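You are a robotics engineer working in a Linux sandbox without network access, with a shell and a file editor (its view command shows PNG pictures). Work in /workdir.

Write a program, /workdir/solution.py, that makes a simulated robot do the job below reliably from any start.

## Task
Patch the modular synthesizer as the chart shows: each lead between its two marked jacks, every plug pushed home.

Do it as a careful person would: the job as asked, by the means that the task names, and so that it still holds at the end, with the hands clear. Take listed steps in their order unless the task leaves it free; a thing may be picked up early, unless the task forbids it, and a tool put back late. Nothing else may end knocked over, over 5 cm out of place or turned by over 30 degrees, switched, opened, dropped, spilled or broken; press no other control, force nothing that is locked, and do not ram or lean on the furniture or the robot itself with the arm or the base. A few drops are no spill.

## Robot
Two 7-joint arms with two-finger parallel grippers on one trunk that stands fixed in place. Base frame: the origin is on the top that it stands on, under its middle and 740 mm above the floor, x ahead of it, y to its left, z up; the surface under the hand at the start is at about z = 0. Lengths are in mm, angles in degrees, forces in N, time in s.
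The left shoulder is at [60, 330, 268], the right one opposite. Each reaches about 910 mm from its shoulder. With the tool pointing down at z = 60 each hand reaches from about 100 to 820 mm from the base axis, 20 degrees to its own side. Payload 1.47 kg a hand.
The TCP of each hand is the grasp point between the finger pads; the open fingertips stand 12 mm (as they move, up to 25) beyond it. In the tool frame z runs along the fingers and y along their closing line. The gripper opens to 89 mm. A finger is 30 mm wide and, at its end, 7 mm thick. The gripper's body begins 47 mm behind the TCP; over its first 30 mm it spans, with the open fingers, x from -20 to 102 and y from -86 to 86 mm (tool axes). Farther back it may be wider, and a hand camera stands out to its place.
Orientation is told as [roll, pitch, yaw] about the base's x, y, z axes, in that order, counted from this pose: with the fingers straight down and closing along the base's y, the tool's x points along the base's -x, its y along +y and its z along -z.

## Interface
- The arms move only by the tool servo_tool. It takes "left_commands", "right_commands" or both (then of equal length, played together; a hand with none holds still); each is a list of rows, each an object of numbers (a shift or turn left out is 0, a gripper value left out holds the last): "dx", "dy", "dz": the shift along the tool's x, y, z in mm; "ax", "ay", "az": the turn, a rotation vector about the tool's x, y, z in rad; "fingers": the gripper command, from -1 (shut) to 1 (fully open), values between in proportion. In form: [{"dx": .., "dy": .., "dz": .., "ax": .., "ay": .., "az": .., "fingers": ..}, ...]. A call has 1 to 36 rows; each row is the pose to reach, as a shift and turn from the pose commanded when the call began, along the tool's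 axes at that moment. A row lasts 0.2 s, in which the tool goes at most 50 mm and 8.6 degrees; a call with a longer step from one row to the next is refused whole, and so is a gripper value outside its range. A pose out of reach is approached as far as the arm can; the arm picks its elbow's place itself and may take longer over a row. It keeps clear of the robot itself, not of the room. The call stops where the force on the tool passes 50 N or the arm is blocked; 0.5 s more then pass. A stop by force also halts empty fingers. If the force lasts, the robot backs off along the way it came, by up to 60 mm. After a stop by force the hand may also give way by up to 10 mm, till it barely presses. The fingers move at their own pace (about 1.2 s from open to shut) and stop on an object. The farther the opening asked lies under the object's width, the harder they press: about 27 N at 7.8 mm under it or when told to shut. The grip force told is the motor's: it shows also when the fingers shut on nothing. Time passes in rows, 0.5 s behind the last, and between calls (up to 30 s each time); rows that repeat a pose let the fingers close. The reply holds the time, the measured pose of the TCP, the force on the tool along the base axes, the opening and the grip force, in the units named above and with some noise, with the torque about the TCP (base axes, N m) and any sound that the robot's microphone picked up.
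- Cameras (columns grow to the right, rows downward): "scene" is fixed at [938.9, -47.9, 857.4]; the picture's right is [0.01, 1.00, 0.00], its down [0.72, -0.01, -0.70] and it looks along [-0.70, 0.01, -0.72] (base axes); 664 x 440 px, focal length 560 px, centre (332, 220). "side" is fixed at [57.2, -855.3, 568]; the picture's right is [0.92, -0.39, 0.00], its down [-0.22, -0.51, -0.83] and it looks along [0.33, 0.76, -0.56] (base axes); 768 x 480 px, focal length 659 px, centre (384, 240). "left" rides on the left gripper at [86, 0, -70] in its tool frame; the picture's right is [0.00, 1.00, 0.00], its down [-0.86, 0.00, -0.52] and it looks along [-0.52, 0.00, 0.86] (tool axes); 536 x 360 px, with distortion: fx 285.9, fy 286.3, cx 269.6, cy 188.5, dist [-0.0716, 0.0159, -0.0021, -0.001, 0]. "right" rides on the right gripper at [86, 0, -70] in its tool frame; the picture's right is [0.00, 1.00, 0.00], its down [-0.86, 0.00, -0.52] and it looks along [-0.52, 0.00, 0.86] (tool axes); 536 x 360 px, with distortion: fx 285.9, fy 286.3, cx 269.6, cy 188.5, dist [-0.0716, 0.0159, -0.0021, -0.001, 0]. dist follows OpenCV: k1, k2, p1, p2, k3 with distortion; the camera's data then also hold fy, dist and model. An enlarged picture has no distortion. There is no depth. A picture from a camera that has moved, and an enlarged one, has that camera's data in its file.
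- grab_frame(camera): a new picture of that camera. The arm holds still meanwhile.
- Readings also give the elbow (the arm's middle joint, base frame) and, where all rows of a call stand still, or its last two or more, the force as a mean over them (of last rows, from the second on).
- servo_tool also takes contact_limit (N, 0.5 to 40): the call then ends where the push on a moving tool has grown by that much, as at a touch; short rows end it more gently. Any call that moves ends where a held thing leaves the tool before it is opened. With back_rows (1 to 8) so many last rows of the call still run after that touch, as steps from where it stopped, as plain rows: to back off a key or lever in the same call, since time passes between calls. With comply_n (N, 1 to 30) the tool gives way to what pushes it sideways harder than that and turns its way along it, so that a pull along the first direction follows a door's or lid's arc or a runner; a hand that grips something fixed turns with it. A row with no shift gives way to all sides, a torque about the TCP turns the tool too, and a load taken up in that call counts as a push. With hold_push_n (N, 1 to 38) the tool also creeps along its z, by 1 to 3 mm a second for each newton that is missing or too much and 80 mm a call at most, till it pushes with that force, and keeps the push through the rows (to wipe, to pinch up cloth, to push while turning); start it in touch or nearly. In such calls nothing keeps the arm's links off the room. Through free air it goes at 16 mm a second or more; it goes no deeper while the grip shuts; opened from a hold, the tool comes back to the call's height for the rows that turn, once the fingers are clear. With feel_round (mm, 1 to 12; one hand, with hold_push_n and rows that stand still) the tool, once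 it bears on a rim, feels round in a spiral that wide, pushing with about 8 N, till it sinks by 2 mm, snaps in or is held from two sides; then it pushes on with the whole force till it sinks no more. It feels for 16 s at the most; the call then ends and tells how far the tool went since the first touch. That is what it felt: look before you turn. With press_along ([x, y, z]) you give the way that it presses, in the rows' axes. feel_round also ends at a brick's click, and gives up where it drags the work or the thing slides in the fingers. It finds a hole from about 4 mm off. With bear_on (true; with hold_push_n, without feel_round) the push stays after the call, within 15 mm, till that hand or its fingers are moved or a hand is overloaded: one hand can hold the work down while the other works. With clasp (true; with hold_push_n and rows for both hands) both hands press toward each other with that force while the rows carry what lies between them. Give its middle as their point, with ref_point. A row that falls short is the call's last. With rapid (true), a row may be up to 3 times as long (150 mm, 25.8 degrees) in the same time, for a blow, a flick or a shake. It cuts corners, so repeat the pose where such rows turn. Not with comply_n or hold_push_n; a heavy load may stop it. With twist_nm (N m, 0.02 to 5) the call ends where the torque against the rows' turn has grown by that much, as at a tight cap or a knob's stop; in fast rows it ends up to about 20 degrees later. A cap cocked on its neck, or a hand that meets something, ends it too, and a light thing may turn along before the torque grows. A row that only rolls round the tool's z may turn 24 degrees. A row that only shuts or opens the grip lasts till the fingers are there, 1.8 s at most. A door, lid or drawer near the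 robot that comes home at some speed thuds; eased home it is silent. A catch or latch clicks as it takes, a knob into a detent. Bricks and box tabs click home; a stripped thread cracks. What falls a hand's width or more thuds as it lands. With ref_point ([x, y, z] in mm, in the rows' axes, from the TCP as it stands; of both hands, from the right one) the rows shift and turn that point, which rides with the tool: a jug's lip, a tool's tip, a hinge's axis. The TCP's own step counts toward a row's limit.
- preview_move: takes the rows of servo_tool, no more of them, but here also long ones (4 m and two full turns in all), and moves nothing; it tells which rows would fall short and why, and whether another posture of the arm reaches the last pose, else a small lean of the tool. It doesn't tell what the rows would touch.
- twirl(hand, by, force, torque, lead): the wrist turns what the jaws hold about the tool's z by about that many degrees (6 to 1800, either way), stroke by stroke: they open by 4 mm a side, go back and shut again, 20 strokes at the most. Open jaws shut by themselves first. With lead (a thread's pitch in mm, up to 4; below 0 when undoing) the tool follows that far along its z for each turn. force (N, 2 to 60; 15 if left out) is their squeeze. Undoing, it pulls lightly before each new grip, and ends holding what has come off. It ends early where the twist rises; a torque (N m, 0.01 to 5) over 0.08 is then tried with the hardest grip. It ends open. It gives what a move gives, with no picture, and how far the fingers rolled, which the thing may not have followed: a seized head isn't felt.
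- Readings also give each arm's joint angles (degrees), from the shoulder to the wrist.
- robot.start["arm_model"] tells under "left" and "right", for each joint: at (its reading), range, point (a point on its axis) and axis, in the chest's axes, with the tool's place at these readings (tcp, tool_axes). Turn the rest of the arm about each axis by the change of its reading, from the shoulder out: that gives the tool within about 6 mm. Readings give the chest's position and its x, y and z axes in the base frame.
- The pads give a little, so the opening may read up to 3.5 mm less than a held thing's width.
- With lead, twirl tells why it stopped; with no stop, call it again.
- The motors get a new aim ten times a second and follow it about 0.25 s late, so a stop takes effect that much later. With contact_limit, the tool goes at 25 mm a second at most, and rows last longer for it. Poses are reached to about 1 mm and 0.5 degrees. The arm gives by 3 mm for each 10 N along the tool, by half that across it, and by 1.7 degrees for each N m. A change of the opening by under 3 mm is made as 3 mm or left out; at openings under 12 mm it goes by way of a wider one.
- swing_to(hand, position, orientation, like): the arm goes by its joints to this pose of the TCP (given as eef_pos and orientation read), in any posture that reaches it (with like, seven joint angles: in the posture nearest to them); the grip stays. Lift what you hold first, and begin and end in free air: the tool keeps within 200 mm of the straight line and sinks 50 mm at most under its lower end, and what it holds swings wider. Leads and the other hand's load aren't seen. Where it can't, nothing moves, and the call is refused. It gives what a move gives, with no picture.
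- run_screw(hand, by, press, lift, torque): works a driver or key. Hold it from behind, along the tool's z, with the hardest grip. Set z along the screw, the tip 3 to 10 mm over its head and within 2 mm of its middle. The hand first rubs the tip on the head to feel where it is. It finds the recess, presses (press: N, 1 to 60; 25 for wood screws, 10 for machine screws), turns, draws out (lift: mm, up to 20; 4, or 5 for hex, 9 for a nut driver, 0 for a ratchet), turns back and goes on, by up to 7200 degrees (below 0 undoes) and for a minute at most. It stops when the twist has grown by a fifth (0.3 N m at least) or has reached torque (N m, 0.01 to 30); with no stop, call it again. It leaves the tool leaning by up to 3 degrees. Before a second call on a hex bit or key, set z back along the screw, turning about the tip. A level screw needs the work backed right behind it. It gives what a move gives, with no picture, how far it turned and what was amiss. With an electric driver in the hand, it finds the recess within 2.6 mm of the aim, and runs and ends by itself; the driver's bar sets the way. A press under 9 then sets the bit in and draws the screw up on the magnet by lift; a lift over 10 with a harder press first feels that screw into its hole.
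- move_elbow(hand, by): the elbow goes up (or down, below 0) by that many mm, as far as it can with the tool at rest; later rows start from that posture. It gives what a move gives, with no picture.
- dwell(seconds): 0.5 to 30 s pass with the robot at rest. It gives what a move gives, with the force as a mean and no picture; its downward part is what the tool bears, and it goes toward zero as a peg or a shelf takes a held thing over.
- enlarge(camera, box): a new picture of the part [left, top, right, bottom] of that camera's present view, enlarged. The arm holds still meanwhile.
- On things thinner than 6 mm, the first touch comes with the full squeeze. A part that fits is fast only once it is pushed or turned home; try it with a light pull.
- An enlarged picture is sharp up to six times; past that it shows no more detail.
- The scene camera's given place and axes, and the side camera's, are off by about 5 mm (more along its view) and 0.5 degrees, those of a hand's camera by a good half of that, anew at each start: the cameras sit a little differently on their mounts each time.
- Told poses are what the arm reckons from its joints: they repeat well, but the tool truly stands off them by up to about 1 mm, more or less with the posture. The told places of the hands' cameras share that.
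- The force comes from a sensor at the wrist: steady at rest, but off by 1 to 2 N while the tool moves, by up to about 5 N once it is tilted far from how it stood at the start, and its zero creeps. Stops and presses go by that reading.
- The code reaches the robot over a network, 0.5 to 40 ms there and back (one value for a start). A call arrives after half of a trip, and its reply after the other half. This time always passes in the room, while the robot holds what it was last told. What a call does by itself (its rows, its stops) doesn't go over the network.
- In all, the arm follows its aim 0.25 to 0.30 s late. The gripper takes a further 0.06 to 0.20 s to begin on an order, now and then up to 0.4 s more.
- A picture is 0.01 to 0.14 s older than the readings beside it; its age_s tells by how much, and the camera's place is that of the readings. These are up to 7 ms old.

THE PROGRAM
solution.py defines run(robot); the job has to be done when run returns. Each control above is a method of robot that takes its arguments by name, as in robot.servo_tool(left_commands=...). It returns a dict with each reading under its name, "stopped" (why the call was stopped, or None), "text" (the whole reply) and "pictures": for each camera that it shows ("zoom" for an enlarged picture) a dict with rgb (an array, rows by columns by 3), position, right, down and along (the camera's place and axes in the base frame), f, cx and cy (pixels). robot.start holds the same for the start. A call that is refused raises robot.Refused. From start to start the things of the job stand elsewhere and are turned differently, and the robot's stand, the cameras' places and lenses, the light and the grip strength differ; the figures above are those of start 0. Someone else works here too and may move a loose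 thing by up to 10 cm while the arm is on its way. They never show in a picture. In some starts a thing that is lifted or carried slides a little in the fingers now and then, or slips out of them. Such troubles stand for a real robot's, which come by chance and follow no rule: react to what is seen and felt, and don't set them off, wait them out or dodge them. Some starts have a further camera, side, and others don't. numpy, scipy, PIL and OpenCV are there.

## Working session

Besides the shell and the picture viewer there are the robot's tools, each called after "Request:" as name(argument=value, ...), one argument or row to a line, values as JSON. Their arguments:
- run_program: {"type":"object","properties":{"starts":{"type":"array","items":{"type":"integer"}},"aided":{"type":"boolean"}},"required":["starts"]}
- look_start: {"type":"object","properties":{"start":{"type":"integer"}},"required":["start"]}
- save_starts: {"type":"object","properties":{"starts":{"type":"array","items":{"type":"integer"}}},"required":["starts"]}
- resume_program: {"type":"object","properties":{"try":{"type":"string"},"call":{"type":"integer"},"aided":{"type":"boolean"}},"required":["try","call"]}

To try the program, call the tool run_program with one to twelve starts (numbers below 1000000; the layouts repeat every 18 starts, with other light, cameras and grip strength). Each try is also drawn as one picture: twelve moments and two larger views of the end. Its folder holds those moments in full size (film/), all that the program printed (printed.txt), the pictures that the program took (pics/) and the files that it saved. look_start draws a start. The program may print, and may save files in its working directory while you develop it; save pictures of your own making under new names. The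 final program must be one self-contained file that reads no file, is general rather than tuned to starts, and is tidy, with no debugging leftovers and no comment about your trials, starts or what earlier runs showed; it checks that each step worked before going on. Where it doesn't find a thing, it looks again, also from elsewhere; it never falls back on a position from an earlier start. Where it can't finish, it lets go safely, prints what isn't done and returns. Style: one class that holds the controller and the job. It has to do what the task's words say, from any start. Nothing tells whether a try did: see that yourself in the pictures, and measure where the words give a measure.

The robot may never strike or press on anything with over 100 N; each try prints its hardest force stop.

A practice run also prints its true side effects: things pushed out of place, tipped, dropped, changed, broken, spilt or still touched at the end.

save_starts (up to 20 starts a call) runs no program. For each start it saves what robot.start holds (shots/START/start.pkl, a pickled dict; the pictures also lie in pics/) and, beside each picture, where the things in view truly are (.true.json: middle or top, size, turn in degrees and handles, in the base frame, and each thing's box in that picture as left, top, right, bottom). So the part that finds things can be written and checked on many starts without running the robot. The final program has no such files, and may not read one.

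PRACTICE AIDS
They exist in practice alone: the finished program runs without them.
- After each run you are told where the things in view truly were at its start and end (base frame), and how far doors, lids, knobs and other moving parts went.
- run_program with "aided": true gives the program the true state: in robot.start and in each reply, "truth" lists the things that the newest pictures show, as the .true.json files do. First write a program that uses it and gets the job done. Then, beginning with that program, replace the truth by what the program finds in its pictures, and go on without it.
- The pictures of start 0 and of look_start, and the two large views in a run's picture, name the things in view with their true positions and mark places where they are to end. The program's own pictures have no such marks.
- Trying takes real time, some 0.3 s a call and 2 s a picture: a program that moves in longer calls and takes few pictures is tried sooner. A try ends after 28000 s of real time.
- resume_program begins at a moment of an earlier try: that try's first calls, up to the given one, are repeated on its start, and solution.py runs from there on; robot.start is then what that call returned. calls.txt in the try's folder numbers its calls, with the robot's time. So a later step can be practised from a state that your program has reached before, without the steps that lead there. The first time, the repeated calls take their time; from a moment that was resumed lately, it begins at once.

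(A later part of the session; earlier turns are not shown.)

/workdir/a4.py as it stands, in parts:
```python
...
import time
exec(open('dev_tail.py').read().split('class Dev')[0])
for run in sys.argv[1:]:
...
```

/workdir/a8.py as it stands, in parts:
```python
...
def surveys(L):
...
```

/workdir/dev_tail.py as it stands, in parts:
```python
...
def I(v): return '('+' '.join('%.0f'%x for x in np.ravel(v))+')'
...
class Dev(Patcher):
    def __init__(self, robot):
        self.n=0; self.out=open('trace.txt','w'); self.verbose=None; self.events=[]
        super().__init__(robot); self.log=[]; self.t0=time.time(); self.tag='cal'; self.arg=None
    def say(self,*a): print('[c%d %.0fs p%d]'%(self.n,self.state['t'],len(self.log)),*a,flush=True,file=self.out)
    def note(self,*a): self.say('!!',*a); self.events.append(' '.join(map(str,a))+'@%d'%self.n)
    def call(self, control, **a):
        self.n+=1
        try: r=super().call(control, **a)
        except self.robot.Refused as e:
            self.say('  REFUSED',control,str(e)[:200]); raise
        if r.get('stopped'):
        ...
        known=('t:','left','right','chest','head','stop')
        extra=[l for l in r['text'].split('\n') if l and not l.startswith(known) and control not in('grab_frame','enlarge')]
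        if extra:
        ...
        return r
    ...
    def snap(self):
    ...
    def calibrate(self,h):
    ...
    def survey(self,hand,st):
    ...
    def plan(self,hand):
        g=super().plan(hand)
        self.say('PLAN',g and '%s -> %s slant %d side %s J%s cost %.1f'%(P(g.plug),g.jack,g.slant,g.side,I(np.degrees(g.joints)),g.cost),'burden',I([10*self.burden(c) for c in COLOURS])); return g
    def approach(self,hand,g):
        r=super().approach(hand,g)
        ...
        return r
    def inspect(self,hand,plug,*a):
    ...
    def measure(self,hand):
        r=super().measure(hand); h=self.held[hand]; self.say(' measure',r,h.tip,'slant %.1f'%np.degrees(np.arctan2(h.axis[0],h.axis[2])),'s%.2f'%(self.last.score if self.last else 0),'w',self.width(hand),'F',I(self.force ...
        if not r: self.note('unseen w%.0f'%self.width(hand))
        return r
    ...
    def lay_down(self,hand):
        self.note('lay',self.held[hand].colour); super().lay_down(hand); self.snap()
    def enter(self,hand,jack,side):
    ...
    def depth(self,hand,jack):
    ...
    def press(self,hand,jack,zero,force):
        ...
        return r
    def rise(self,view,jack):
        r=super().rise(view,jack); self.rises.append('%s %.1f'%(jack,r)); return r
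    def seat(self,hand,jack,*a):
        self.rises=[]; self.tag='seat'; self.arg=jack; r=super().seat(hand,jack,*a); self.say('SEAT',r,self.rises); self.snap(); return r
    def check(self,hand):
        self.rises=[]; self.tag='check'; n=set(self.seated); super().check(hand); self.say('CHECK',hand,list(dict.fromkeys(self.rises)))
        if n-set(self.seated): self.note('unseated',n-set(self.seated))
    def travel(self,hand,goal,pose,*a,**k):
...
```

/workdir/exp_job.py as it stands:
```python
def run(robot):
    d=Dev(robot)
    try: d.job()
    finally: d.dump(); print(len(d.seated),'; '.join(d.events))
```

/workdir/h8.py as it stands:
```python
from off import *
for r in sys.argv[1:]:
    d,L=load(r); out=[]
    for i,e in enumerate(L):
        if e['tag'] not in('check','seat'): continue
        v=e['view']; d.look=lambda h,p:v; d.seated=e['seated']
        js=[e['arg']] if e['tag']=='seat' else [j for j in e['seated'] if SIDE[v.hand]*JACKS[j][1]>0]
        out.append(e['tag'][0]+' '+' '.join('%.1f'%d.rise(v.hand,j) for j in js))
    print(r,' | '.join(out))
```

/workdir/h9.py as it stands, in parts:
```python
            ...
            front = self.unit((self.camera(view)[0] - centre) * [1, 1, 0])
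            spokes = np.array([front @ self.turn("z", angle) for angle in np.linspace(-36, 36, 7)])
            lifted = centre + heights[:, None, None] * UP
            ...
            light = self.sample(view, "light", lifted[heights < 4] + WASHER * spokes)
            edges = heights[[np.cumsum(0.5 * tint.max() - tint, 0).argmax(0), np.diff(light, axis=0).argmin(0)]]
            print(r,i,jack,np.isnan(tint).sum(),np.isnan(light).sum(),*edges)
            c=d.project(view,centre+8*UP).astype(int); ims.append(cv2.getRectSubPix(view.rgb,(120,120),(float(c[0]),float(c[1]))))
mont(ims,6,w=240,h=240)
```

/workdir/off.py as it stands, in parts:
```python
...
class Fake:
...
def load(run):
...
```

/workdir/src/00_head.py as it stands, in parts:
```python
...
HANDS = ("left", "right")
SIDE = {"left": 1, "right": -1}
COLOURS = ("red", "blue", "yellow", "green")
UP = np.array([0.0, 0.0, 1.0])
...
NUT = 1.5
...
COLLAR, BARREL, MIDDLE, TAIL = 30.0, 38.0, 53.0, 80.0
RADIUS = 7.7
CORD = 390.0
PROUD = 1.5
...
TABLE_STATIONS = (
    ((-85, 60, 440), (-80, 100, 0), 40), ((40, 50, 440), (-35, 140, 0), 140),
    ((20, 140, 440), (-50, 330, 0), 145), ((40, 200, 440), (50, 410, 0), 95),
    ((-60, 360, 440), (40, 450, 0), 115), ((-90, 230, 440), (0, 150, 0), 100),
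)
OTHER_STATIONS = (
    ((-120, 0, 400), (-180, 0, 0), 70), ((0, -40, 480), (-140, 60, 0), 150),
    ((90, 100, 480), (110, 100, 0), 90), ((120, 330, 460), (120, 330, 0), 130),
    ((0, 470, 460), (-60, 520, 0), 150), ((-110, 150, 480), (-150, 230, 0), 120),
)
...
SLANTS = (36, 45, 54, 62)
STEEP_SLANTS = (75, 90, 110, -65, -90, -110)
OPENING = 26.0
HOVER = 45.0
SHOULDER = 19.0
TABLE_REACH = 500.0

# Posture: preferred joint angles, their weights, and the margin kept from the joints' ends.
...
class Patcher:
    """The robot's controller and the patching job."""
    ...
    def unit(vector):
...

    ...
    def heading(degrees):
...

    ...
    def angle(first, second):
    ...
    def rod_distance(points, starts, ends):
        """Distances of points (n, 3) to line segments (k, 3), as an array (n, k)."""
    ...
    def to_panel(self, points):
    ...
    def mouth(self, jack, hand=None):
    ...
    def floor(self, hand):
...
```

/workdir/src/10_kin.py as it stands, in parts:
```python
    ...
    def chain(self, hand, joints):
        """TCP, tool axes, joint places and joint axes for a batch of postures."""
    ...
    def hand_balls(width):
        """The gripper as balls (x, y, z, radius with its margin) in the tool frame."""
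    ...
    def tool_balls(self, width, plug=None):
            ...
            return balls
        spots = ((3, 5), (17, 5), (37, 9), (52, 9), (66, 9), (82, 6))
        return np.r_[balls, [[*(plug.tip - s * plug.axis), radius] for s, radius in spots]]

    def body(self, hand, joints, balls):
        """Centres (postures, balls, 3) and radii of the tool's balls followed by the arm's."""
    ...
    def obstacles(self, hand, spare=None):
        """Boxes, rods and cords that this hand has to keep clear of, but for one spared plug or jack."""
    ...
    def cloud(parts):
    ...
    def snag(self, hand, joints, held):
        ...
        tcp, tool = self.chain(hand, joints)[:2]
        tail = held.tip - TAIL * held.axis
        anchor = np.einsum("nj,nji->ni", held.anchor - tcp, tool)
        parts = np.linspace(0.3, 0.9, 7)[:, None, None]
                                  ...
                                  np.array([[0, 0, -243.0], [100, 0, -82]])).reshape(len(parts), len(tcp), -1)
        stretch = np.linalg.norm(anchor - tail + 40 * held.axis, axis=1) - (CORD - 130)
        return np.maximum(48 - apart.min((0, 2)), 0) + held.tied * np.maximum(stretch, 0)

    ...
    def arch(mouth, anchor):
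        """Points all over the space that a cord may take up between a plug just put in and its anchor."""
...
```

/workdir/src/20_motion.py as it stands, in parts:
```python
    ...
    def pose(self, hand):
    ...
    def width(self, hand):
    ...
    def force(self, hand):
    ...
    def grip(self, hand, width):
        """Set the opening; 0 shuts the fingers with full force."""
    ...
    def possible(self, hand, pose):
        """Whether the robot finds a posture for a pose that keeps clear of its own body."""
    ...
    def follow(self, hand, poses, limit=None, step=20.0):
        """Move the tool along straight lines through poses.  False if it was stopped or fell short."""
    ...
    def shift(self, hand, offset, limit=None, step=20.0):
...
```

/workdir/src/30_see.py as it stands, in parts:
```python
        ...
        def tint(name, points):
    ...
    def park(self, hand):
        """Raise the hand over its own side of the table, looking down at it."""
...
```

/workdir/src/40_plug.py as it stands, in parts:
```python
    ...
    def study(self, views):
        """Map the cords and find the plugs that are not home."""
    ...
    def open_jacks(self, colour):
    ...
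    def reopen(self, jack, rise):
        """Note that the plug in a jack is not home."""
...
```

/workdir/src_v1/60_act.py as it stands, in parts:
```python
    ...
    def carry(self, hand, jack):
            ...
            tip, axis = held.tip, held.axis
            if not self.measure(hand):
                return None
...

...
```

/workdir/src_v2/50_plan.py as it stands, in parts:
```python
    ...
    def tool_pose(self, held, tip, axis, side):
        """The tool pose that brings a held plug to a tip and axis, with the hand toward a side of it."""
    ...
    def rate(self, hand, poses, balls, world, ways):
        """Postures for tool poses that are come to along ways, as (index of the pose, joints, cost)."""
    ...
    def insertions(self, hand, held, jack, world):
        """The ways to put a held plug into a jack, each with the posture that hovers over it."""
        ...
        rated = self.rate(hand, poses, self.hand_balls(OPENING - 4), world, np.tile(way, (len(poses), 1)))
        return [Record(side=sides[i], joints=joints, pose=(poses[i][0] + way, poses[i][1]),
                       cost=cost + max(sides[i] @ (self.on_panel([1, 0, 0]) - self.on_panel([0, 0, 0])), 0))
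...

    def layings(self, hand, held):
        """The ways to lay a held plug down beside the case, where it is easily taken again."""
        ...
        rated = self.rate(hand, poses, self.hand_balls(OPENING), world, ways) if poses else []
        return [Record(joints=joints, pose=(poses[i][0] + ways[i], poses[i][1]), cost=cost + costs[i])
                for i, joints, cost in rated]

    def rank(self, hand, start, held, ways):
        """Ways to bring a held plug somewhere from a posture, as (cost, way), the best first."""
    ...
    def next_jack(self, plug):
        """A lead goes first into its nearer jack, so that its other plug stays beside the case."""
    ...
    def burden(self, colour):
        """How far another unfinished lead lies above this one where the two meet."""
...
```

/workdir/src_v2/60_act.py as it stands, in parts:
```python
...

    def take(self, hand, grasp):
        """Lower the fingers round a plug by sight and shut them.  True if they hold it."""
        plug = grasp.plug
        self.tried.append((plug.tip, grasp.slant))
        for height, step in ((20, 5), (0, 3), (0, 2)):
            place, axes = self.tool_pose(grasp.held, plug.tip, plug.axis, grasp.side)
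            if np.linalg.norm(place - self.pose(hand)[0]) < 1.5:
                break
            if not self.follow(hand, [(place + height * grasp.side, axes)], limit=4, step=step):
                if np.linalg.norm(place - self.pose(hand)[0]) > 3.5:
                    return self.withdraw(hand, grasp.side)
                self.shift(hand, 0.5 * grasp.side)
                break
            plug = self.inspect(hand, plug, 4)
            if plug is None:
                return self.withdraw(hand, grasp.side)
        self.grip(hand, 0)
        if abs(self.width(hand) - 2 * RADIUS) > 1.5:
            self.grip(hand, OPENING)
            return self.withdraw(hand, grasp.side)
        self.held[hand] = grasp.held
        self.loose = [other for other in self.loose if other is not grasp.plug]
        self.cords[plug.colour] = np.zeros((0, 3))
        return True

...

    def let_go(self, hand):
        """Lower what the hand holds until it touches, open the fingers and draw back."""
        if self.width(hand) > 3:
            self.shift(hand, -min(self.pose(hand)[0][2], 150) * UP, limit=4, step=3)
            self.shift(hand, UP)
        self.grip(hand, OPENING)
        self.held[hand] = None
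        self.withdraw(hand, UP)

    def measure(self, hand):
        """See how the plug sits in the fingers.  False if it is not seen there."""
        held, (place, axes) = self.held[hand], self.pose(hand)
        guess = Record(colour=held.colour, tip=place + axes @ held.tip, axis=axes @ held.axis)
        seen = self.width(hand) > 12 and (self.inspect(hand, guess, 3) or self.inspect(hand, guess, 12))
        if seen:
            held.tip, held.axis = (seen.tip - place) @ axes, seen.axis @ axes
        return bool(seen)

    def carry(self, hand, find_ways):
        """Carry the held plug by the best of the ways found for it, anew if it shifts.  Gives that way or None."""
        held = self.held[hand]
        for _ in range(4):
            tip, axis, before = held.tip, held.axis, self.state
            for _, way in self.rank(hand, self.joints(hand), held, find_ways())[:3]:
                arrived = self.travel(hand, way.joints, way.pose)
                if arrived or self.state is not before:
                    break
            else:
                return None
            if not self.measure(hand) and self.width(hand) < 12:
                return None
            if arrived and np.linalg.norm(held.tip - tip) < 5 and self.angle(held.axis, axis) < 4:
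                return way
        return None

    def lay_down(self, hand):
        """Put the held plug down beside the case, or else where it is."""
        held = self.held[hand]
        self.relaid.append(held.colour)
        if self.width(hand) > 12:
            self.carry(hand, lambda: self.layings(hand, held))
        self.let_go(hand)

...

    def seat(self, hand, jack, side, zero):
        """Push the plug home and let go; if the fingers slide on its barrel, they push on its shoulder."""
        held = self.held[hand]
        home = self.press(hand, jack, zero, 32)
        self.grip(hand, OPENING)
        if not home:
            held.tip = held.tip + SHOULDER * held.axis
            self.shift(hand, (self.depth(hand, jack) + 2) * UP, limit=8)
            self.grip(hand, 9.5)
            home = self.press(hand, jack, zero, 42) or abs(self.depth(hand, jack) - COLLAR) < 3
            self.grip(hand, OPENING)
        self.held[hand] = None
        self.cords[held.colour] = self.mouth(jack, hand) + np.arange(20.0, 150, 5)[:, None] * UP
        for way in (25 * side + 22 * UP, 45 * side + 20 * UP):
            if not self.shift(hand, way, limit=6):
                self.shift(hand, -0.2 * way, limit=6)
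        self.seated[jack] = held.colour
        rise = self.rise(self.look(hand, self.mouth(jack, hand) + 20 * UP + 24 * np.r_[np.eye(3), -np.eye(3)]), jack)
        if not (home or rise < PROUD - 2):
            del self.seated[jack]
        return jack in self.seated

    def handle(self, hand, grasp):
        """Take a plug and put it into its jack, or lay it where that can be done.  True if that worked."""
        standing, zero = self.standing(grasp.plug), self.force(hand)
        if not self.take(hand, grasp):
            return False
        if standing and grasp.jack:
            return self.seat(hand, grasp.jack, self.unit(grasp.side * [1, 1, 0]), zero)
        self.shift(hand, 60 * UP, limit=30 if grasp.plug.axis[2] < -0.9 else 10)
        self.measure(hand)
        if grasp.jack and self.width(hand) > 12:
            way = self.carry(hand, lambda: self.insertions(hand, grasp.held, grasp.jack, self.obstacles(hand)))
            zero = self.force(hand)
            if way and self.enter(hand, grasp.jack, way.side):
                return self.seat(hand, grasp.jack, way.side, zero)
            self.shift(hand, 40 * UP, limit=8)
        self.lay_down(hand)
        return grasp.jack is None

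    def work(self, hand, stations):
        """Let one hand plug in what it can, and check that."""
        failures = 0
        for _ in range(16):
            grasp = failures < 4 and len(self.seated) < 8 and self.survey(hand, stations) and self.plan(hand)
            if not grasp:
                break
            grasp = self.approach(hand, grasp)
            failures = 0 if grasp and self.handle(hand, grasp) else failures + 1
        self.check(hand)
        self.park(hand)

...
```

View /workdir/v/a.png

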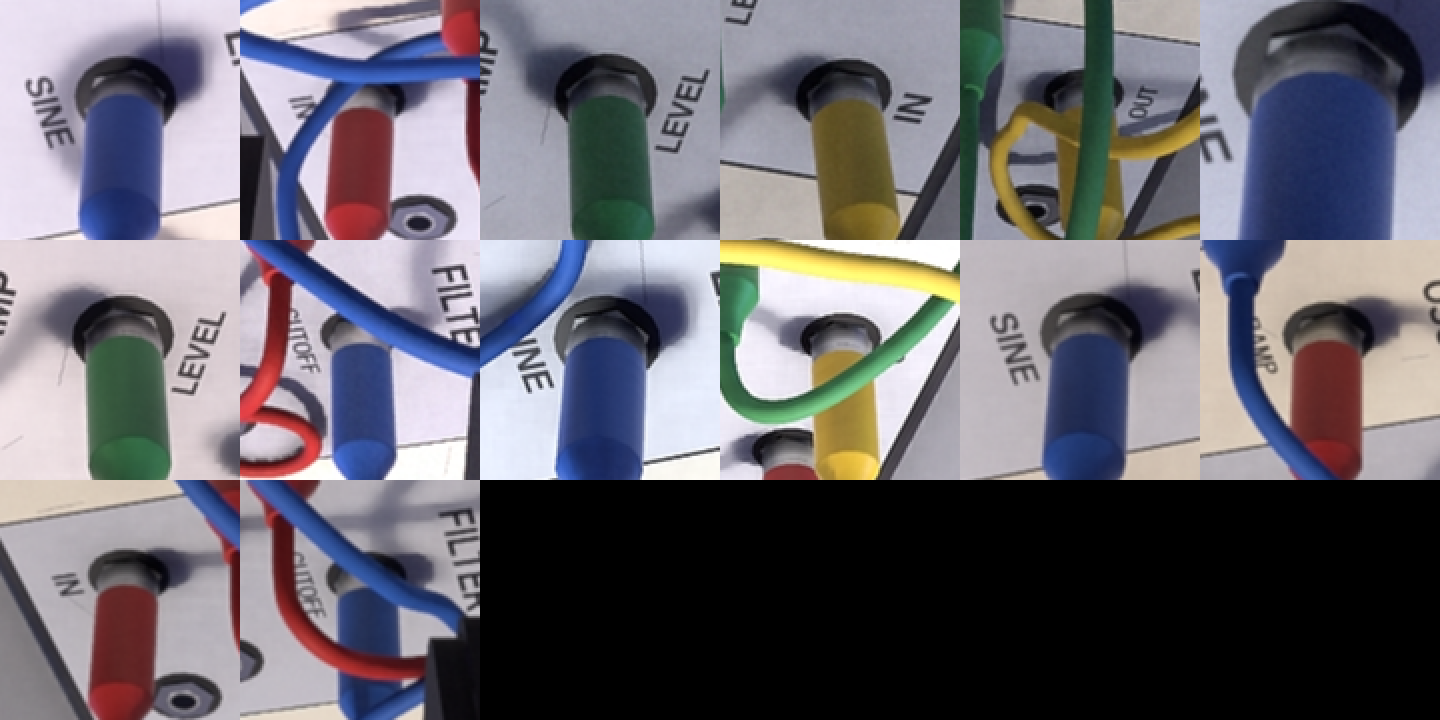

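```bash
cd /workdir && cat > ed.py <<'EOF'
import re
def sub(f,a,b,cnt=1):
    s=open(f).read(); assert s.count(a)>=1,(f,a); open(f,'w').write(s.replace(a,b,cnt))
def method(f,name,new):
    s=open(f).read()
    m=re.search(r'(    @staticmethod\n)?    def %s\(.*?(?=\n    def |\n    @static|\n    # ---|\Z)'%name,s,re.S); assert m,name
    open(f,'w').write(s[:m.start()]+(new.strip('\n')+'\n' if new else '')+s[m.end()+(0 if new else 1):])
H,K,M,S,G,P,A=['src/%s.py'%n for n in('00_head','10_kin','20_motion','30_see','40_plug','50_plan','60_act')]
EOF
python - <<'EOF'
from ed import *
sub(G,"""        edges = heights[[np.cumsum(0.5 * tint.max() - tint, 0).argmax(0), np.diff(light, axis=0).argmin(0)]]
        barrel, washer = np.median(edges, 1)
        clear = (np.abs(edges - [[barrel], [washer]]) < 0.7).sum(1).min() >= 5
        rise = barrel - washer - (NUT + BARREL - COLLAR)
        return rise if clear and rise > -2.5 else np.nan
""","""        barrel, washer = heights[[np.cumsum(0.5 * tint.max() - tint, 0).argmax(0), np.diff(light, axis=0).argmin(0)]]
        rises = barrel - washer - (NUT + BARREL - COLLAR)
        rise = np.median(rises)
        return rise if np.sum(np.abs(rises - rise) < 0.7) >= 5 and rise > -2 else np.nan
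""")
sub(G,"np.linspace(-36, 36, 7)","np.linspace(-30, 30, 7)")
method(P,'hold','''
    def hold(self, plug, slant, behind=0.0):
        """A plug in the tool frame when the fingers' corners take its barrel, or its cord that far behind it.

        Its cord leads to an anchor, to which it is tied if the lead's other plug is in a jack.
        """
        flip, way = np.sign(slant), 1 if abs(slant) <= 90 else -1
        sin, cos = np.sin(np.radians(abs(slant))), np.cos(np.radians(slant))
        axis, normal = np.array([flip * sin, 0, cos]), np.array([flip * cos, 0, -sin])
        reach = MIDDLE + behind + way * (0.18 * min(abs(slant), 180 - abs(slant)) - 1)
        tied = [self.mouth(jack) + 90 * UP for jack in self.patch[plug.colour] if jack in self.seated]
        free = [other.tip - 130 * other.axis for other in self.loose if other.colour == plug.colour and other is not plug]
        return Record(colour=plug.colour, tip=np.array([-12.5 * flip * way, 0, 22]) + 3 * normal + reach * axis,
                      axis=axis, behind=behind, anchor=(tied + free + [plug.tip - 200 * plug.axis])[0], tied=bool(tied))
''')
method(P,'grasps','''
    def sides(self, axis):
        """The sides from which the hand may come to a plug or cord with this axis."""
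        if abs(axis[2]) > 0.7:
            sides = self.heading(np.arange(0, 360, 30.0))
        else:
            across = self.unit(np.cross(axis, UP))
            sides = np.array([np.cross(across, axis) + roll * across for roll in (0, -0.12, 0.12, -0.5, 0.5)])
        return self.unit(sides - np.outer(sides @ axis, axis))

    def grasps(self, hand, plug, options):
        """The possible ones of some options (slant, behind, tip, axis, side) to take a plug or its cord."""
        if not options:
            return []
        holds = [self.hold(plug, slant, behind) for slant, behind, *_ in options]
        poses = [self.tool_pose(held, *option[2:]) for held, option in zip(holds, options)]
        ways = 1.5 * HOVER * np.array([option[-1] for option in options])
        world = self.obstacles(hand, None if holds[0].behind else plug)
        if holds[0].behind:
            world.cords = self.cloud(self.cords[other] for other in COLOURS if other != plug.colour)
        return [Record(plug=plug, slant=options[i][0], held=holds[i], side=options[i][-1], joints=joints, jack=None,
                       goal=poses[i], pose=(poses[i][0] + ways[i], poses[i][1]), cost=cost + 3 * abs(poses[i][1][2, 1]))
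                for i, joints, cost in self.rate(hand, poses, self.hand_balls(OPENING), world, ways)]

    def plug_grasps(self, hand, plug):
        slants = SLANTS if self.standing(plug) else SLANTS + STEEP_SLANTS
        return self.grasps(hand, plug, [(slant, 0, plug.tip, plug.axis, side)
                                        for slant in slants for side in self.sides(plug.axis)])

    def cord_grasps(self, hand, plug):
        """The ways to take a plug by its cord, which is followed from the plug's end."""
        points, way = self.cords[plug.colour], -plug.axis
        spots, seen = [plug.tip - TAIL * plug.axis], [False]
        while len(spots) < 14 and (len(spots) < 4 or any(seen[-3:])):
            near = points[np.linalg.norm(points - spots[-1] - 16 * way, axis=1) < 11]
            seen.append(len(near) > 1)
            way = self.unit(near.mean(0) - spots[-1]) if seen[-1] else way
            spots.append(spots[-1] + 16 * way)
        options = []
        for i in np.flatnonzero(seen[:-1]):
            axis, behind = self.unit(spots[i - 1] - spots[i + 1]), TAIL - MIDDLE + 16 * i
            lying = spots[i][2] < self.floor(hand) + 12
            axis = self.unit(axis * [1, 1, 0]) if lying else axis
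            for side in self.sides(axis)[:1 if lying else None]:
                spot = spots[i] - 6 * side
                spot[2] = max(spot[2], self.floor(hand) + 6.2)
                options += [(slant, behind, spot + (MIDDLE + behind) * axis, axis, side) for slant in CORD_SLANTS]
        return self.grasps(hand, plug, options)
''')
sub(P,"return [Record(side=sides[i], joints=joints, pose=","return [Record(side=sides[i], joints=joints, goal=poses[i], pose=")
sub(P,"return [Record(joints=joints, pose=(poses[i][0] + ways[i]","return [Record(joints=joints, goal=poses[i], pose=(poses[i][0] + ways[i]")
method(P,'plan','''
    def choices(self, hand, plug):
        """The grasps of a plug with their costs; those without a jack only serve to lay it elsewhere."""
        jack, world = self.next_jack(plug), self.obstacles(hand, plug)
        if self.standing(plug):
            return [Record(**vars(grasp) | {"jack": jack}) for grasp in self.plug_grasps(hand, plug)]
        world.cords = self.cloud(self.cords[other] for other in COLOURS if other != plug.colour)
        ways = {slant: self.insertions(hand, self.hold(plug, slant), jack, world) for slant in SLANTS}
        if not any(ways.values()):
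            return []
        detour = 12 + 3 * self.relaid.count(plug.colour)
        grasps = self.plug_grasps(hand, plug)
        for grasp in grasps:
            ranked = self.rank(hand, grasp.joints, grasp.held, ways.get(grasp.slant))
            direct = ranked[0][0] + ((grasp.slant - 48) / 14) ** 2 if ranked else np.inf
            grasp.jack = jack if direct < detour else None
            grasp.cost += min(direct, detour) + (grasp.slant < 0)
        for grasp in self.cord_grasps(hand, plug):
            grasp.cost += detour + 2 + grasp.held.behind / 40 + abs(abs(grasp.slant) - 90) / 30
            grasps.append(grasp)
        return grasps

    def plan(self, hand):
        """The best grasp of a loose plug for this hand, or None.  What was tried before counts against it."""
        grasps = []
        for plug in self.loose:
            if SIDE[hand] * self.to_panel(plug.tip)[1] < -120:
                continue
            tried = [place for tip, place in self.tried if np.linalg.norm(plug.tip - tip) < 20]
            urgency = self.urgency(plug) + 2 * len(tried)
            for grasp in self.choices(hand, plug):
                grasp.cost += urgency + sum(6 for place in tried if np.linalg.norm(grasp.pose[0] - place) < 25)
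                grasps.append(grasp)
        grasps.sort(key=lambda grasp: grasp.cost)
        return next((grasp for grasp in grasps[:60] if self.possible(hand, grasp.goal)), None)
''')
sub(H,"OPENING = 26.0","CORD_SLANTS = (50, 70, 90, 110, 130, -50, -70, -90, -110)\nOPENING = 26.0")
sub(K,"""        spots = ((3, 5), (17, 5), (37, 9), (52, 9), (66, 9), (82, 6))
""","""        spots = ((3, 5), (17, 5), (37, 9), (52, 9), (66, 9), (82, 6))
""")
sub(K,"tail = held.tip - TAIL * held.axis\n","tail = held.tip - (TAIL + held.behind) * held.axis\n")
sub(K,"- (CORD - 130)","- (CORD - 130 - held.behind)")
method(A,'approach','''
    def blind(self, grasp):
        """A cord is taken where it was mapped, and a plug that stands in a jack where that jack is."""
        return bool(grasp.held.behind) or self.standing(grasp.plug) in self.proud

    def approach(self, hand, grasp):
        """Hover over a plug and look at it closely, planning anew if it lies otherwise.  Gives the grasp or None."""
        for _ in range(3):
            plug = grasp.plug
            if not self.travel(hand, grasp.joints, grasp.pose, plug):
                break
            if self.blind(grasp):
                return grasp
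            seen = self.inspect(hand, plug, 8)
            if not seen:
                break
            agrees = np.linalg.norm(seen.tip - plug.tip) < 7 and self.angle(seen.axis, plug.axis) < 7
            plug.tip, plug.axis, plug.score = seen.tip, seen.axis, 1.0
            if agrees:
                return grasp
            grasp = self.plan(hand)
            if grasp is None:
                return None
        self.tried.append((grasp.plug.tip, grasp.pose[0]))
        return None

    def lower(self, hand, grasp):
        """Lower the fingers round a plug, by sight unless it is taken blind.  True if they got there."""
        plug, blind = grasp.plug, self.blind(grasp)
        for height, step in ((20, 5), (0, 3), (0, 2)):
            place, axes = grasp.goal if blind else self.tool_pose(grasp.held, plug.tip, plug.axis, grasp.side)
            if np.linalg.norm(place - self.pose(hand)[0]) < 1.5:
                break
            if not self.follow(hand, [(place + height * grasp.side, axes)], limit=4, step=step):
                if np.linalg.norm(place - self.pose(hand)[0]) > (6 if blind else 3.5):
                    return False
                self.shift(hand, 0.5 * grasp.side)
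                break
            plug = plug if blind else self.inspect(hand, plug, 4)
            if plug is None:
                return False
        return True
''')
method(A,'take','''
    def take(self, hand, grasp):
        """Take hold of a plug or its cord.  True if the fingers are shut on it."""
        self.tried.append((grasp.plug.tip, grasp.pose[0]))
        if self.lower(hand, grasp):
            self.grip(hand, 0)
            self.held[hand] = grasp.held
            if self.holding(hand) and self.width(hand) < 2 * RADIUS + 1.5:
                self.loose = [other for other in self.loose if other is not grasp.plug]
                self.cords[grasp.plug.colour] = np.zeros((0, 3))
                return True
            self.release(hand)
        self.shift(hand, 60 * grasp.side, limit=8)
        return False

    def holding(self, hand):
        """Whether the opening shows that the plug or cord is still between the fingers."""
        return self.width(hand) > (1 if self.held[hand].behind else 2 * RADIUS - 2.5)

    def release(self, hand):
        self.grip(hand, OPENING)
        self.held[hand] = None
''')
method(A,'withdraw','')
method(A,'let_go','''
    def let_go(self, hand):
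        """Lower what the hand holds until it touches, open the fingers and draw back."""
        if self.width(hand) > 1:
            self.shift(hand, -min(self.pose(hand)[0][2], 150) * UP, limit=4, step=3)
            self.shift(hand, UP)
        self.release(hand)
        self.shift(hand, 60 * UP, limit=8)
''')
method(A,'measure','''
    def measure(self, hand):
        """See how the plug sits in the fingers.  False if they have lost it."""
        held, (place, axes) = self.held[hand], self.pose(hand)
        guess = Record(colour=held.colour, tip=place + axes @ held.tip, axis=axes @ held.axis)
        if self.holding(hand) and not held.behind:
            if seen := self.inspect(hand, guess, 3) or self.inspect(hand, guess, 12):
                held.tip, held.axis = (seen.tip - place) @ axes, seen.axis @ axes
        return self.holding(hand)
''')
method(A,'carry','''
    def carry(self, hand, find_ways):
        """Carry the held plug by the best of the ways found for it, anew if it shifts.  Gives that way or None."""
        held, failed = self.held[hand], []
        for _ in range(4):
            tip, axis, start = held.tip, held.axis, self.joints(hand)
            ranked = [way for _, way in self.rank(hand, start, held, find_ways())
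                      if all(np.abs(way.joints - joints).max() > 0.3 for joints in failed)]
            for way in itertools.islice((way for way in ranked[:20] if self.possible(hand, way.goal)), 3):
                arrived = self.travel(hand, way.joints, way.pose)
                failed += [] if arrived else [way.joints]
                if arrived or np.abs(self.joints(hand) - start).max() > 0.02:
                    break
            else:
                return None
            if not self.measure(hand):
                return None
            if arrived and np.linalg.norm(held.tip - tip) < 5 and self.angle(held.axis, axis) < 4:
                return way
        return None
''')
sub(A,"""        if self.width(hand) > 12:
            self.carry(hand, lambda: self.layings""","""        if self.holding(hand):
            self.carry(hand, lambda: self.layings""")
sub(A,"if not self.measure(hand) and self.width(hand) < 12:","if not self.measure(hand):")
method(A,'seat','''
    def seat(self, hand, jack, side, zero):
        """Push the plug home and let go; if the fingers slide on its barrel, they push on its shoulder."""
        held = self.held[hand]
        if not self.press(hand, jack, zero, 32):
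            self.grip(hand, OPENING)
            held.tip = held.tip + SHOULDER * held.axis
            self.shift(hand, (self.depth(hand, jack) + 2) * UP, limit=8)
            self.grip(hand, 9.5)
            self.press(hand, jack, zero, 42)
        self.release(hand)
        self.cords[held.colour] = self.arch(self.mouth(jack) + 30 * UP, held.anchor)
        for way in (25 * side + 22 * UP, 45 * side + 20 * UP):
            if not self.shift(hand, way, limit=5):
                self.shift(hand, -0.2 * way, limit=5)
        self.seated[jack] = held.colour
        if (rise := self.rise(hand, jack)) >= PROUD:
            self.reopen(jack, rise)
        return jack in self.seated
''')
method(A,'handle','''
    def handle(self, hand, grasp):
        """Take a plug and put it into its jack, or lay it where that can be done.  True if that worked."""
        standing, zero = self.standing(grasp.plug), self.force(hand)
        taken = self.take(hand, grasp)
        self.proud.pop(standing, None)
        if not taken:
            return False
        if standing:
            return self.seat(hand, standing, self.unit(grasp.side * [1, 1, 0]), zero)
        self.shift(hand, 60 * UP, limit=10)
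        if self.measure(hand) and grasp.jack:
            way = self.carry(hand, lambda: self.insertions(hand, grasp.held, grasp.jack, self.obstacles(hand)))
            zero = self.force(hand)
            if way and self.enter(hand, grasp.jack, way.side):
                return self.seat(hand, grasp.jack, way.side, zero)
            self.shift(hand, 40 * UP, limit=8)
        self.lay_down(hand)
        return grasp.jack is None
''')
method(A,'work','''
    def work(self, hand, stations):
        """Let one hand plug in what it can."""
        failures = 0
        for _ in range(16):
            grasp = failures < 4 and self.missing() and self.survey(hand, stations) and self.plan(hand)
            if not grasp:
                break
            grasp = self.approach(hand, grasp)
            failures = 0 if grasp and self.handle(hand, grasp) else failures + 1
''')
method(A,'prepare','''
    def missing(self):
        return [jack for colour in self.patch for jack in self.open_jacks(colour)]
''')
method(A,'job','''
    def patch_all(self):
        """Let the hands take turns until all plugs are seen to be home.  One works while the other waits."""
        ready = set()
        for hand in HANDS:
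            self.grip(hand, OPENING)
        self.park("left")
        for extra in range(ROUNDS):
            for hand in HANDS[::-1]:
                if hand not in ready:
                    ready |= {hand} if self.calibrate(hand) else set()
                    self.park(hand)
            hands = [hand for hand in HANDS if hand in ready]
            for hand in hands:
                self.work(hand, TABLE_STATIONS + OTHER_STATIONS[extra % 2::2] * (extra > 0))
                self.park(hand)
            for hand in hands:
                self.check(hand)
                self.park(hand)
            if self.patch and not self.missing():
                return

    def job(self):
        """Do the job; whatever happens, end with empty hands and tell what is not done."""
        try:
            self.patch_all()
        except self.robot.Refused as refusal:
            print("Stopped by a refused call:", refusal)
            for hand in HANDS:
                if self.held[hand]:
                    self.let_go(hand)
                self.park(hand)
        if not self.patch:
            print("Not done: the synthesizer or its chart was not found.")
        elif self.missing():
            print("Not done: no plug is home in", ", ".join(self.missing()))
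''')
sub(H,"TABLE_REACH = 500.0","TABLE_REACH = 500.0\nROUNDS = 5")
D='dev_tail.py'
sub(D,"control not in('grab_frame','enlarge')","control not in('grab_frame','enlarge','preview_move')")
sub(D,"""    def rise(self,view,jack):
        r=super().rise(view,jack)""","""    def possible(self,hand,pose):
        r=super().possible(hand,pose); self.nos+=not r; return r
    def rise(self,hand,jack):
        r=super().rise(hand,jack)""")
sub(D,"self.n=0;","self.n=0; self.nos=0;")
sub(D,"""        g=super().plan(hand)
        self.say('PLAN',g and '%s -> %s slant %d side %s J%s cost %.1f'%(P(g.plug),g.jack,g.slant,g.side,I(np.degrees(g.joints)),g.cost),'burden',I([10*self.burden(c) for c in COLOURS])); return g""",
"""        self.nos=0; t=time.time(); g=super().plan(hand)
        self.say('PLAN',g and '%s -> %s slant %d behind %d side %s J%s cost %.1f'%(P(g.plug),g.jack,g.slant,g.held.behind,g.side,I(np.degrees(g.joints)),g.cost),'nos',self.nos,'%.0fs'%(time.time()-t)); return g""")
sub(D,"if not r: self.note('unseen w%.0f'%self.width(hand))","if not r: self.note('lost w%.0f'%self.width(hand))\n        elif not self.last and not h.behind: self.note('unseen')")
sub(D,"self.note('lay',self.held[hand].colour)","self.note('lay',self.held[hand].colour,self.held[hand].behind)")
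sub(D,"self.tag='cal';","self.tag='cal'; self.last=None;")
sub(D,"self.say('SEAT',r,self.rises); self.snap(); return r","self.say('SEAT',r,self.rises); self.snap()\n        if not r: self.note('seat failed',self.rises)\n        return r")
EOF
cp exp_job.py exp.py; sh b.sh; python h8.py 011_start0 011_start1 011_start3 011_start8 011_start11 011_start14 | sed 's/s nan | //g'; cat a4.py a8.py | head -50
```

```text
011_start0 c 0.1 | c 0.1 | c 0.3 0.3 nan 0.3 | c -0.3 -0.5 -0.5 -0.5
011_start1 c 0.3 0.5 0.5 | c 0.3 -0.3 0.1 nan | c 0.3 0.3 0.3 | c 0.3 -0.1 0.1 nan | c 0.3 0.1 0.5 | c 0.3 0.1 0.3 nan
011_start3 c 0.1 | c -0.1 -0.3 -0.3 -0.3 | c 0.1 0.7 -0.1 | c -0.1 -0.3 -0.1 0.1 | c 0.3 0.9 -0.3 | c 0.1 -0.3 -0.1 -0.1
011_start8 c 0.9 nan 0.9 0.1 | c 0.1 2.9 0.1 -0.1
011_start11 c 0.3 | c -0.1 -0.1 -0.1 | c 0.3 -0.1 -0.1 | c 0.1 -0.3 0.1 nan | c 0.3 -0.1 0.1 | c -0.3 -0.1 -0.1 nan
011_start14 c 0.7 0.5 -0.1 nan | c -0.3 -0.5 | c 0.7 0.3 0.1 nan | c -0.5 -0.5 | c 0.9 0.3 0.1 nan | c -0.3 -0.3
from a8 import *
import time
exec(open('dev_tail.py').read().split('class Dev')[0])
for run in sys.argv[1:]:
    d,L=load(run); d.state=dict(d.state)
    for i,E in surveys(L):
        V=[e['view'] for e in E]; hand=V[0].hand; d.seated=dict(E[0]['seated'])
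        for h in HANDS: d.state[h+'_joint angles']=np.degrees(E[-1]['joints'][h]) if 'joints' in E[-1] else [-20,0,0,100,0,80,60]
        d.study(V); t0=time.time(); g=d.plan(hand); s=''
        if g and g.jack:
            w=d.obstacles(hand,g.plug); w.cords=d.cloud(d.cords[o] for o in COLOURS if o!=g.plug.colour)
            c,w=d.rank(hand,g.joints,g.held,d.insertions(hand,g.held,g.jack,w))[0]; s='az %.0f J%s c%.1f'%(AZ(w.side),I(np.degrees(w.joints)),c)
        elif g:
            d.cords[g.plug.colour]=np.zeros((0,3)); r=d.rank(hand,g.joints,g.held,d.layings(hand,g.held)); s='lay %d'%len(r)+(' %s c%.1f'%(I(r[0][1].pose[0]),r[0][0]) if r else '')
        print(run,i,hand[0],g and '%s -> %s slant %d J%s cost %.1f'%(P(g.plug),g.jack,g.slant,I(np.degrees(g.joints)),g.cost),s,'%.1fs'%(time.time()-t0),'' if g else [P(p) for p in d.loose])
from off import *
def surveys(L):
    i=0
    while i<len(L):
        if L[i]['tag']=='survey':
            j=i
            while j<len(L) and j<i+6 and L[j]['tag']=='survey' and L[j]['view'].hand==L[i]['view'].hand: j+=1
            yield i,L[i:j]; i=j
        else: i+=1
if __name__=='__main__':
  for run in sys.argv[1:]:
    d,L=load(run)
    for i,E in surveys(L):
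        V=[e['view'] for e in E]; out=[]
        for jack,c in E[0]['seated'].items():
            T=[t for e in E for t in e['truth'] if t['name']==c+' patch plug' and np.linalg.norm(t['centre'][:2]-d.mouth(jack)[:2])<8]
            rises=np.arange(-4.,30); m=d.mouth(jack,V[0].hand)+(23+rises[:,None])*UP
            sc=d.plug_score(V,c,m,np.tile(-UP,(len(rises),1)))
            out.append('%s %.0f/%s(%.2f)'%(c[0],d.rise(V,jack,c),T[0]['centre'][2]-60 if T else None,sc.max()))
        if out: print(run,i,V[0].hand[0],*out)
```

```bash
cd /workdir && cat > a4.py <<'EOF'
from a8 import *
import time
exec(open('dev_tail.py').read().split('class Dev')[0])
def desc(g): return g and '%s -> %s sl %d beh %d J%s c%.1f'%(P(g.plug),g.jack,g.slant,g.held.behind,I(np.degrees(g.joints)),g.cost)
for arg in sys.argv[1:]:
    run,*only=arg.split(':')
    d,L=load(run); d.state=dict(d.state); d.possible=lambda h,p:True
    for i,E in surveys(L):
        if len(E)<6 or only and str(i) not in only: continue
        V=[e['view'] for e in E]; hand=V[0].hand; d.seated=dict(E[0]['seated'])
        for h in HANDS: d.state[h+'_joint angles']=np.degrees(E[-1]['joints'][h])
        d.study(V); t0=time.time(); g=d.plan(hand); s=''; t=time.time()-t0
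        print(run,i,hand[0],desc(g),'%.1fs'%t)
        for p in d.loose:
            if SIDE[hand]*d.to_panel(p.tip)[1]<-120: continue
            C=sorted(d.choices(hand,p),key=lambda g:g.cost); cg=[g for g in C if g.held.behind]
            s=''
            if cg:
                keep=d.cords[p.colour]; d.cords[p.colour]=np.zeros((0,3)); r=d.rank(hand,cg[0].joints,cg[0].held,d.layings(hand,cg[0].held)); s='at %s lay %d'%(I(cg[0].goal[0]),len(r))+(' %s c%.1f'%(I(r[0][1].pose[0]),r[0][0]) if r else ''); d.cords[p.colour]=keep
            print('     ',len(C),desc(C[0]) if C else P(p),'| cord',len(cg),desc(cg[0]).split('->')[1] if cg else '',s)
EOF
python - <<'EOF'
import sys; sys.argv=['x']
exec(open('/workdir/a8.py').read().split("if __name__")[0])
for r in (0,1,3,11,14):
    d,L=load('011_start%d'%r); print(r,[i for i,E in surveys(L) if len(E)==6])
EOF
python a4.py 011_start0:13:25:63 011_start1:50 011_start3:25:88 011_start11:25 011_start14:25:37:94:107 2>&1 | cut -c1-250
```

```text
0 [13, 25, 31, 37, 43, 50, 63, 70, 76, 82, 88, 94, 100, 112, 130, 147, 163, 173, 188, 205, 222]
1 [13, 25, 38, 50, 59, 67, 75, 85, 98, 112, 125, 138, 145, 156, 167, 178, 190, 200, 211, 222, 233, 246]
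3 [13, 25, 31, 37, 44, 51, 64, 76, 88, 95, 102, 109, 123, 136, 143, 149, 155, 161, 176, 182, 188, 201, 207, 213, 219, 225, 231, 238, 248, 258, 264, 270, 276, 286]
11 [13, 25, 32, 39, 46, 54, 66, 78, 91, 105, 119, 135, 150, 160, 170, 185, 202, 212, 222, 232, 243, 260, 270, 280, 290, 300, 311]
14 [13, 25, 37, 48, 62, 75, 82, 94, 107, 114, 124, 134, 144]
011_start0 13 l b(232 407 8) az161 el0 s0.97 -> LFO SINE sl 45 beh 0 J(23 8 -27 136 -9 80 157) c2.4 1.3s
      55 r(92 140 8) az204 el0 s0.99 -> OSC RAMP sl 54 beh 0 J(11 -30 19 169 38 72 -153) c3.4 | cord 45  None sl 130 beh 43 J(130 -39 -38 172 -53 82 -23) c18.6 at (167 175 28) lay 31 (370 327 80) c5.8
      103 r(72 183 8) az205 el0 s0.98 -> OSC RAMP sl 45 beh 0 J(17 -21 2 167 27 75 -151) c3.1 | cord 93  None sl -50 beh 43 J(3 -25 6 168 25 74 20) c17.1 at (170 230 28) lay 9 (248 283 80) c2.2
      224 b(232 407 8) az161 el0 s0.97 -> LFO SINE sl 45 beh 0 J(23 8 -27 136 -9 80 157) c2.4 | cord 178  None sl -70 beh 43 J(-1 -10 -3 150 -9 59 -15) c16.0 at (330 374 28) lay 37 (237 313 80) c1.7
      208 b(216 362 8) az161 el0 s0.97 -> LFO SINE sl 45 beh 0 J(63 10 -60 139 -1 80 157) c3.4 | cord 171  None sl -70 beh 43 J(7 -13 -3 153 -7 60 -11) c16.0 at (314 328 28) lay 37 (237 313 80) c1.8
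011_start0 25 l b(139 386 8) az103 el0 s0.98 -> FILTER CUTOFF sl 45 beh 0 J(45 -26 0 170 -18 79 156) c-14.2 0.9s
      101 r(71 183 8) az205 el0 s0.98 -> OSC RAMP sl 45 beh 0 J(17 -21 2 167 27 75 -151) c3.0 | cord 91  None sl -50 beh 91 J(8 -15 -4 159 18 73 18) c17.8 at (212 250 28) lay 8 (390 256 80) c-0.4
      54 r(91 140 8) az205 el0 s0.93 -> OSC RAMP sl 54 beh 0 J(9 -31 21 169 39 72 -154) c5.8 | cord 44  None sl 70 beh 171 J(15 -16 -3 157 17 55 -145) c19.2 at (304 230 28) lay 17 (467 291 80) c5.5
      18 b(139 386 8) az103 el0 s0.98 -> FILTER CUTOFF sl 45 beh 0 J(45 -26 0 170 -18 79 156) c5.8 | cord 14  None sl -50 beh 75 J(60 -21 3 165 -14 75 -14) c17.5 at (165 248 28) lay 14 (205 271 80) c2.4
011_start0 63 r g(134 -268 9) az184 el0 s0.94 -> None sl -50 beh 219 J(24 1 2 135 -14 66 92) c2.0 0.5s
      33 g(134 -268 9) az184 el0 s0.94 -> None sl -50 beh 219 J(24 1 2 135 -14 66 92) c22.0 | cord 33  None sl -50 beh 219 J(24 1 2 135 -14 66 92) c22.0 at (393 -274 76) lay 4 (419 -358 81) c31.0
011_start1 50 l r(291 264 -1) az158 el-26 s0.88 -> FILTER IN sl 36 beh 0 J(9 2 -5 138 6 74 140) c-11.3 1.0s
      585 r(291 264 -1) az158 el-26 s0.88 -> FILTER IN sl 36 beh 0 J(9 2 -5 138 6 74 140) c5.7 | cord 583  None sl -90 beh 91 J(-17 -4 -11 157 67 68 -127) c18.0 at (399 232 85) lay 41 (404 275 75) c0.3
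011_start3 25 l b(124 380 7) az127 el0 s0.97 -> FILTER CUTOFF sl 45 beh 0 J(19 -19 9 165 -12 78 157) c-15.4 1.0s
      119 r(307 164 7) az192 el0 s0.98 -> OSC RAMP sl 45 beh 0 J(-33 26 46 121 6 79 -157) c3.4 | cord 93  None sl 70 beh 43 J(12 7 5 131 11 60 -156) c15.9 at (407 187 28) lay 43 (287 264 79) c3.9
      247 r(294 209 7) az196 el0 s0.98 -> OSC RAMP sl 45 beh 0 J(4 19 7 120 12 85 -156) c1.7 | cord 192  None sl 90 beh 43 J(18 -11 -2 154 -1 37 -144) c15.4 at (389 238 25) lay 46 (339 276 76) c1.8
      63 b(124 380 7) az127 el0 s0.97 -> FILTER CUTOFF sl 45 beh 0 J(19 -19 9 165 -12 78 157) c4.6 | cord 53  None sl -50 beh 43 J(39 -21 1 164 -13 75 -13) c16.6 at (185 291 28) lay 14 (298 233 79) c2.1
011_start3 88 r y(185 -467 8) az266 el0 s0.98 -> FILTER OUT sl 36 beh 0 J(61 -26 -30 173 -46 84 158) c-9.9 0.3s
      50 y(185 -467 8) az266 el0 s0.98 -> FILTER OUT sl 36 beh 0 J(61 -26 -30 173 -46 84 158) c7.1 | cord 46  None sl 130 beh 43 J(-62 -27 5 169 24 75 20) c17.5 at (191 -384 29) lay 66 (320 -377 80) c-1.0
011_start11 25 l b(109 370 6) az158 el0 s0.97 -> FILTER CUTOFF sl 54 beh 0 J(-12 -27 14 167 -2 75 156) c-13.8 1.5s
      231 r(155 264 6) az155 el0 s0.99 -> OSC RAMP sl 62 beh 0 J(67 -22 -32 159 -11 70 -157) c5.1 | cord 219  None sl 90 beh 171 J(47 -33 0 159 1 53 140) c18.6 at (253 115 90) lay 26 (374 327 75) c0.3
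      15 r(138 217 6) az161 el0 s0.99 -> OSC RAMP sl 62 beh 0 J(49 -17 -8 157 3 68 -157) c3.2 | cord 1  None sl 90 beh 43 J(-19 -80 67 169 66 85 144) c20.2 at (230 184 24) lay 56 (365 373 75) c-0.4
      130 b(109 370 6) az158 el0 s0.97 -> FILTER CUTOFF sl 54 beh 0 J(-12 -27 14 167 -2 75 156) c6.2 | cord 122  None sl -50 beh 107 J(8 -32 -2 164 -4 69 -5) c18.3 at (261 316 52) lay 9 (385 366 78) c0.7
011_start14 25 l r(48 206 9) az192 el0 s0.99 -> OSC RAMP sl 45 beh 0 J(27 -22 -1 167 22 77 -153) c13.3 0.9s
      81 r(48 206 9) az192 el0 s0.99 -> OSC RAMP sl 45 beh 0 J(27 -22 -1 167 22 77 -153) c2.3 | cord 67  None sl -50 beh 43 J(14 -24 2 167 20 75 17) c17.7 at (154 228 29) lay 18 (240 310 81) c0.4
      40 r(57 160 9) az191 el0 s0.98 -> OSC RAMP sl 54 beh 0 J(39 -24 2 165 26 69 -143) c3.2 | cord 31  None sl 70 beh 59 J(15 -38 25 169 31 66 -157) c18.5 at (174 181 29) lay 61 (360 292 81) c3.0
      0 b(194 227 9) az163 el0 s0.93 | cord 0  
011_start14 37 l r(124 188 9) az175 el0 s0.98 -> None sl 75 beh 0 J(43 -30 4 166 8 60 -142) c-1.8 0.4s
      12 r(124 188 9) az175 el0 s0.98 -> None sl 75 beh 0 J(43 -30 4 166 8 60 -142) c13.6 | cord 0  
      0 b(195 229 9) az157 el0 s0.78 | cord 0  
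011_start14 94 r g(182 -294 9) az194 el0 s0.96 -> None sl -70 beh 171 J(17 -36 -3 167 -7 37 17) c-0.4 1.3s
      152 y(113 -426 9) az186 el0 s0.98 -> AMP IN sl 54 beh 0 J(-25 -20 2 161 -12 73 155) c3.2 | cord 127  None sl -50 beh 43 J(-10 -9 -4 153 -12 75 -10) c16.6 at (221 -416 30) lay 9 (248 -363 81) c2.6
      188 y(113 -465 9) az184 el0 s0.98 -> AMP IN sl 45 beh 0 J(-17 -6 -10 152 -19 77 157) c2.9 | cord 153  None sl -70 beh 43 J(-25 -28 -5 165 -14 61 -20) c16.3 at (216 -459 30) lay 39 (364 -388 81) c2.0
      169 g(182 -294 9) az194 el0 s0.96 -> None sl -70 beh 171 J(17 -36 -3 167 -7 37 17) c19.6 | cord 169  None sl -70 beh 171 J(17 -36 -3 167 -7 37 17) c19.6 at (388 -259 82) lay 3 (367 -331 81) c20.2
011_start14 107 r g(182 -287 9) az191 el0 s0.93 -> None sl -70 beh 171 J(6 -36 5 169 12 36 -2) c0.1 0.5s
      158 g(182 -287 9) az191 el0 s0.93 -> None sl -70 beh 171 J(6 -36 5 169 12 36 -2) c20.1 | cord 158  None sl -70 beh 171 J(6 -36 5 169 12 36 -2) c20.1 at (390 -261 80) lay 7 (328 -303 81) c7.8
```

```bash
cd /workdir && cat > h10.py <<'EOF'
from off import *
from scipy.optimize import minimize
D=[pickle.load(open(f'runs/013_start{k}/prev.pkl','rb')) for k in (0,1)]
X=[];Y=[];own=[]
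for k,dd in enumerate(D):
    d=Patcher(Fake(k)); balls=d.hand_balls(OPENING)
    for n,o in enumerate(dd['out']):
        hand=o['hand']; other=HANDS[hand=='left']
        if 'at its end' in o['text'] and 'no clear' in o['text'] : continue
        c,r,pl=d.body(hand,o['J'],balls)
        op=d.chain(other,o['other'])[2][0]
        for j in range(len(c)):
            cols=[]
            for h,p in((hand,pl[j]),(other,op)):
                sh=p[0]; foot=sh*[1,1,0]
                S=np.array([foot,foot+40*UP,foot+150*UP,sh,sh]); E=np.array([foot+1*UP,foot+150*UP,sh,sh+1*UP,p[3]])
                cols.append(d.rod_distance(c[j],S,E)-r[:,None])
            cols[0][len(balls):,3:]=999; cols[0][len(balls)+2:]=999
            X.append(np.concatenate(cols,1)); own.append(len(Y))
        Y.append('no clear' not in o['text'])
X=np.array(X);Y=np.array(Y);own=np.array(own)
g=np.zeros(59,int)
base=[0]*11+[1,1,2,2,2,3,3,3,3,3,4,4]
g[:46]=base*2; g[46]=3; g[47:50]=5; g[50:53]=6; g[53:]=7
XG=np.stack([X[:,g==i].min(1) for i in range(8)],1)
def gap(p):
    R=np.r_[p[:5],p[:4],p[5]]; v=(XG-R-np.r_[p[6:13],p[13]][:,None]).min((1,2))
    out=np.full(len(Y),-999.); np.maximum.at(out,own,v); return out
def loss(p,p0): return np.log1p(np.exp(np.clip(-np.where(Y,1,-1)*gap(p)/2,-30,30))).clip(0,3).sum()+0.01*np.sum((p-p0)**2)
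p0=np.r_[60,60,60,80,70,90,np.zeros(8)]
rng=np.random.default_rng(0); p=p0.copy(); l=loss(p,p0)
for it in range(6000):
    q=p+rng.normal(0,3,14)*(rng.random(14)<0.25); m=loss(q,p0)
    if m<l: p,l=q,m
print(l,'rods',p[:6],'groups tips,mid,knuckle,body,lump,cam,wrist,arm',p[6:])
G=gap(p)
for lo in range(-30,30,5): print(lo,(Y&(G>=lo)&(G<lo+5)).sum(),(~Y&(G>=lo)&(G<lo+5)).sum())
EOF
python h10.py
```

```text
207.27946032550702 rods [ 60.5  67.3  58.6  58.7  58.5 111. ] groups tips,mid,knuckle,body,lump,cam,wrist,arm [  5.8   0.4  -1.    5.2   3.5  -7.   -5.4 -17.5]
-30 0 16
-25 0 26
-20 2 47
-15 1 47
-10 5 57
-5 21 34
0 57 28
5 58 12
10 69 6
15 65 1
20 59 0
25 71 1
```

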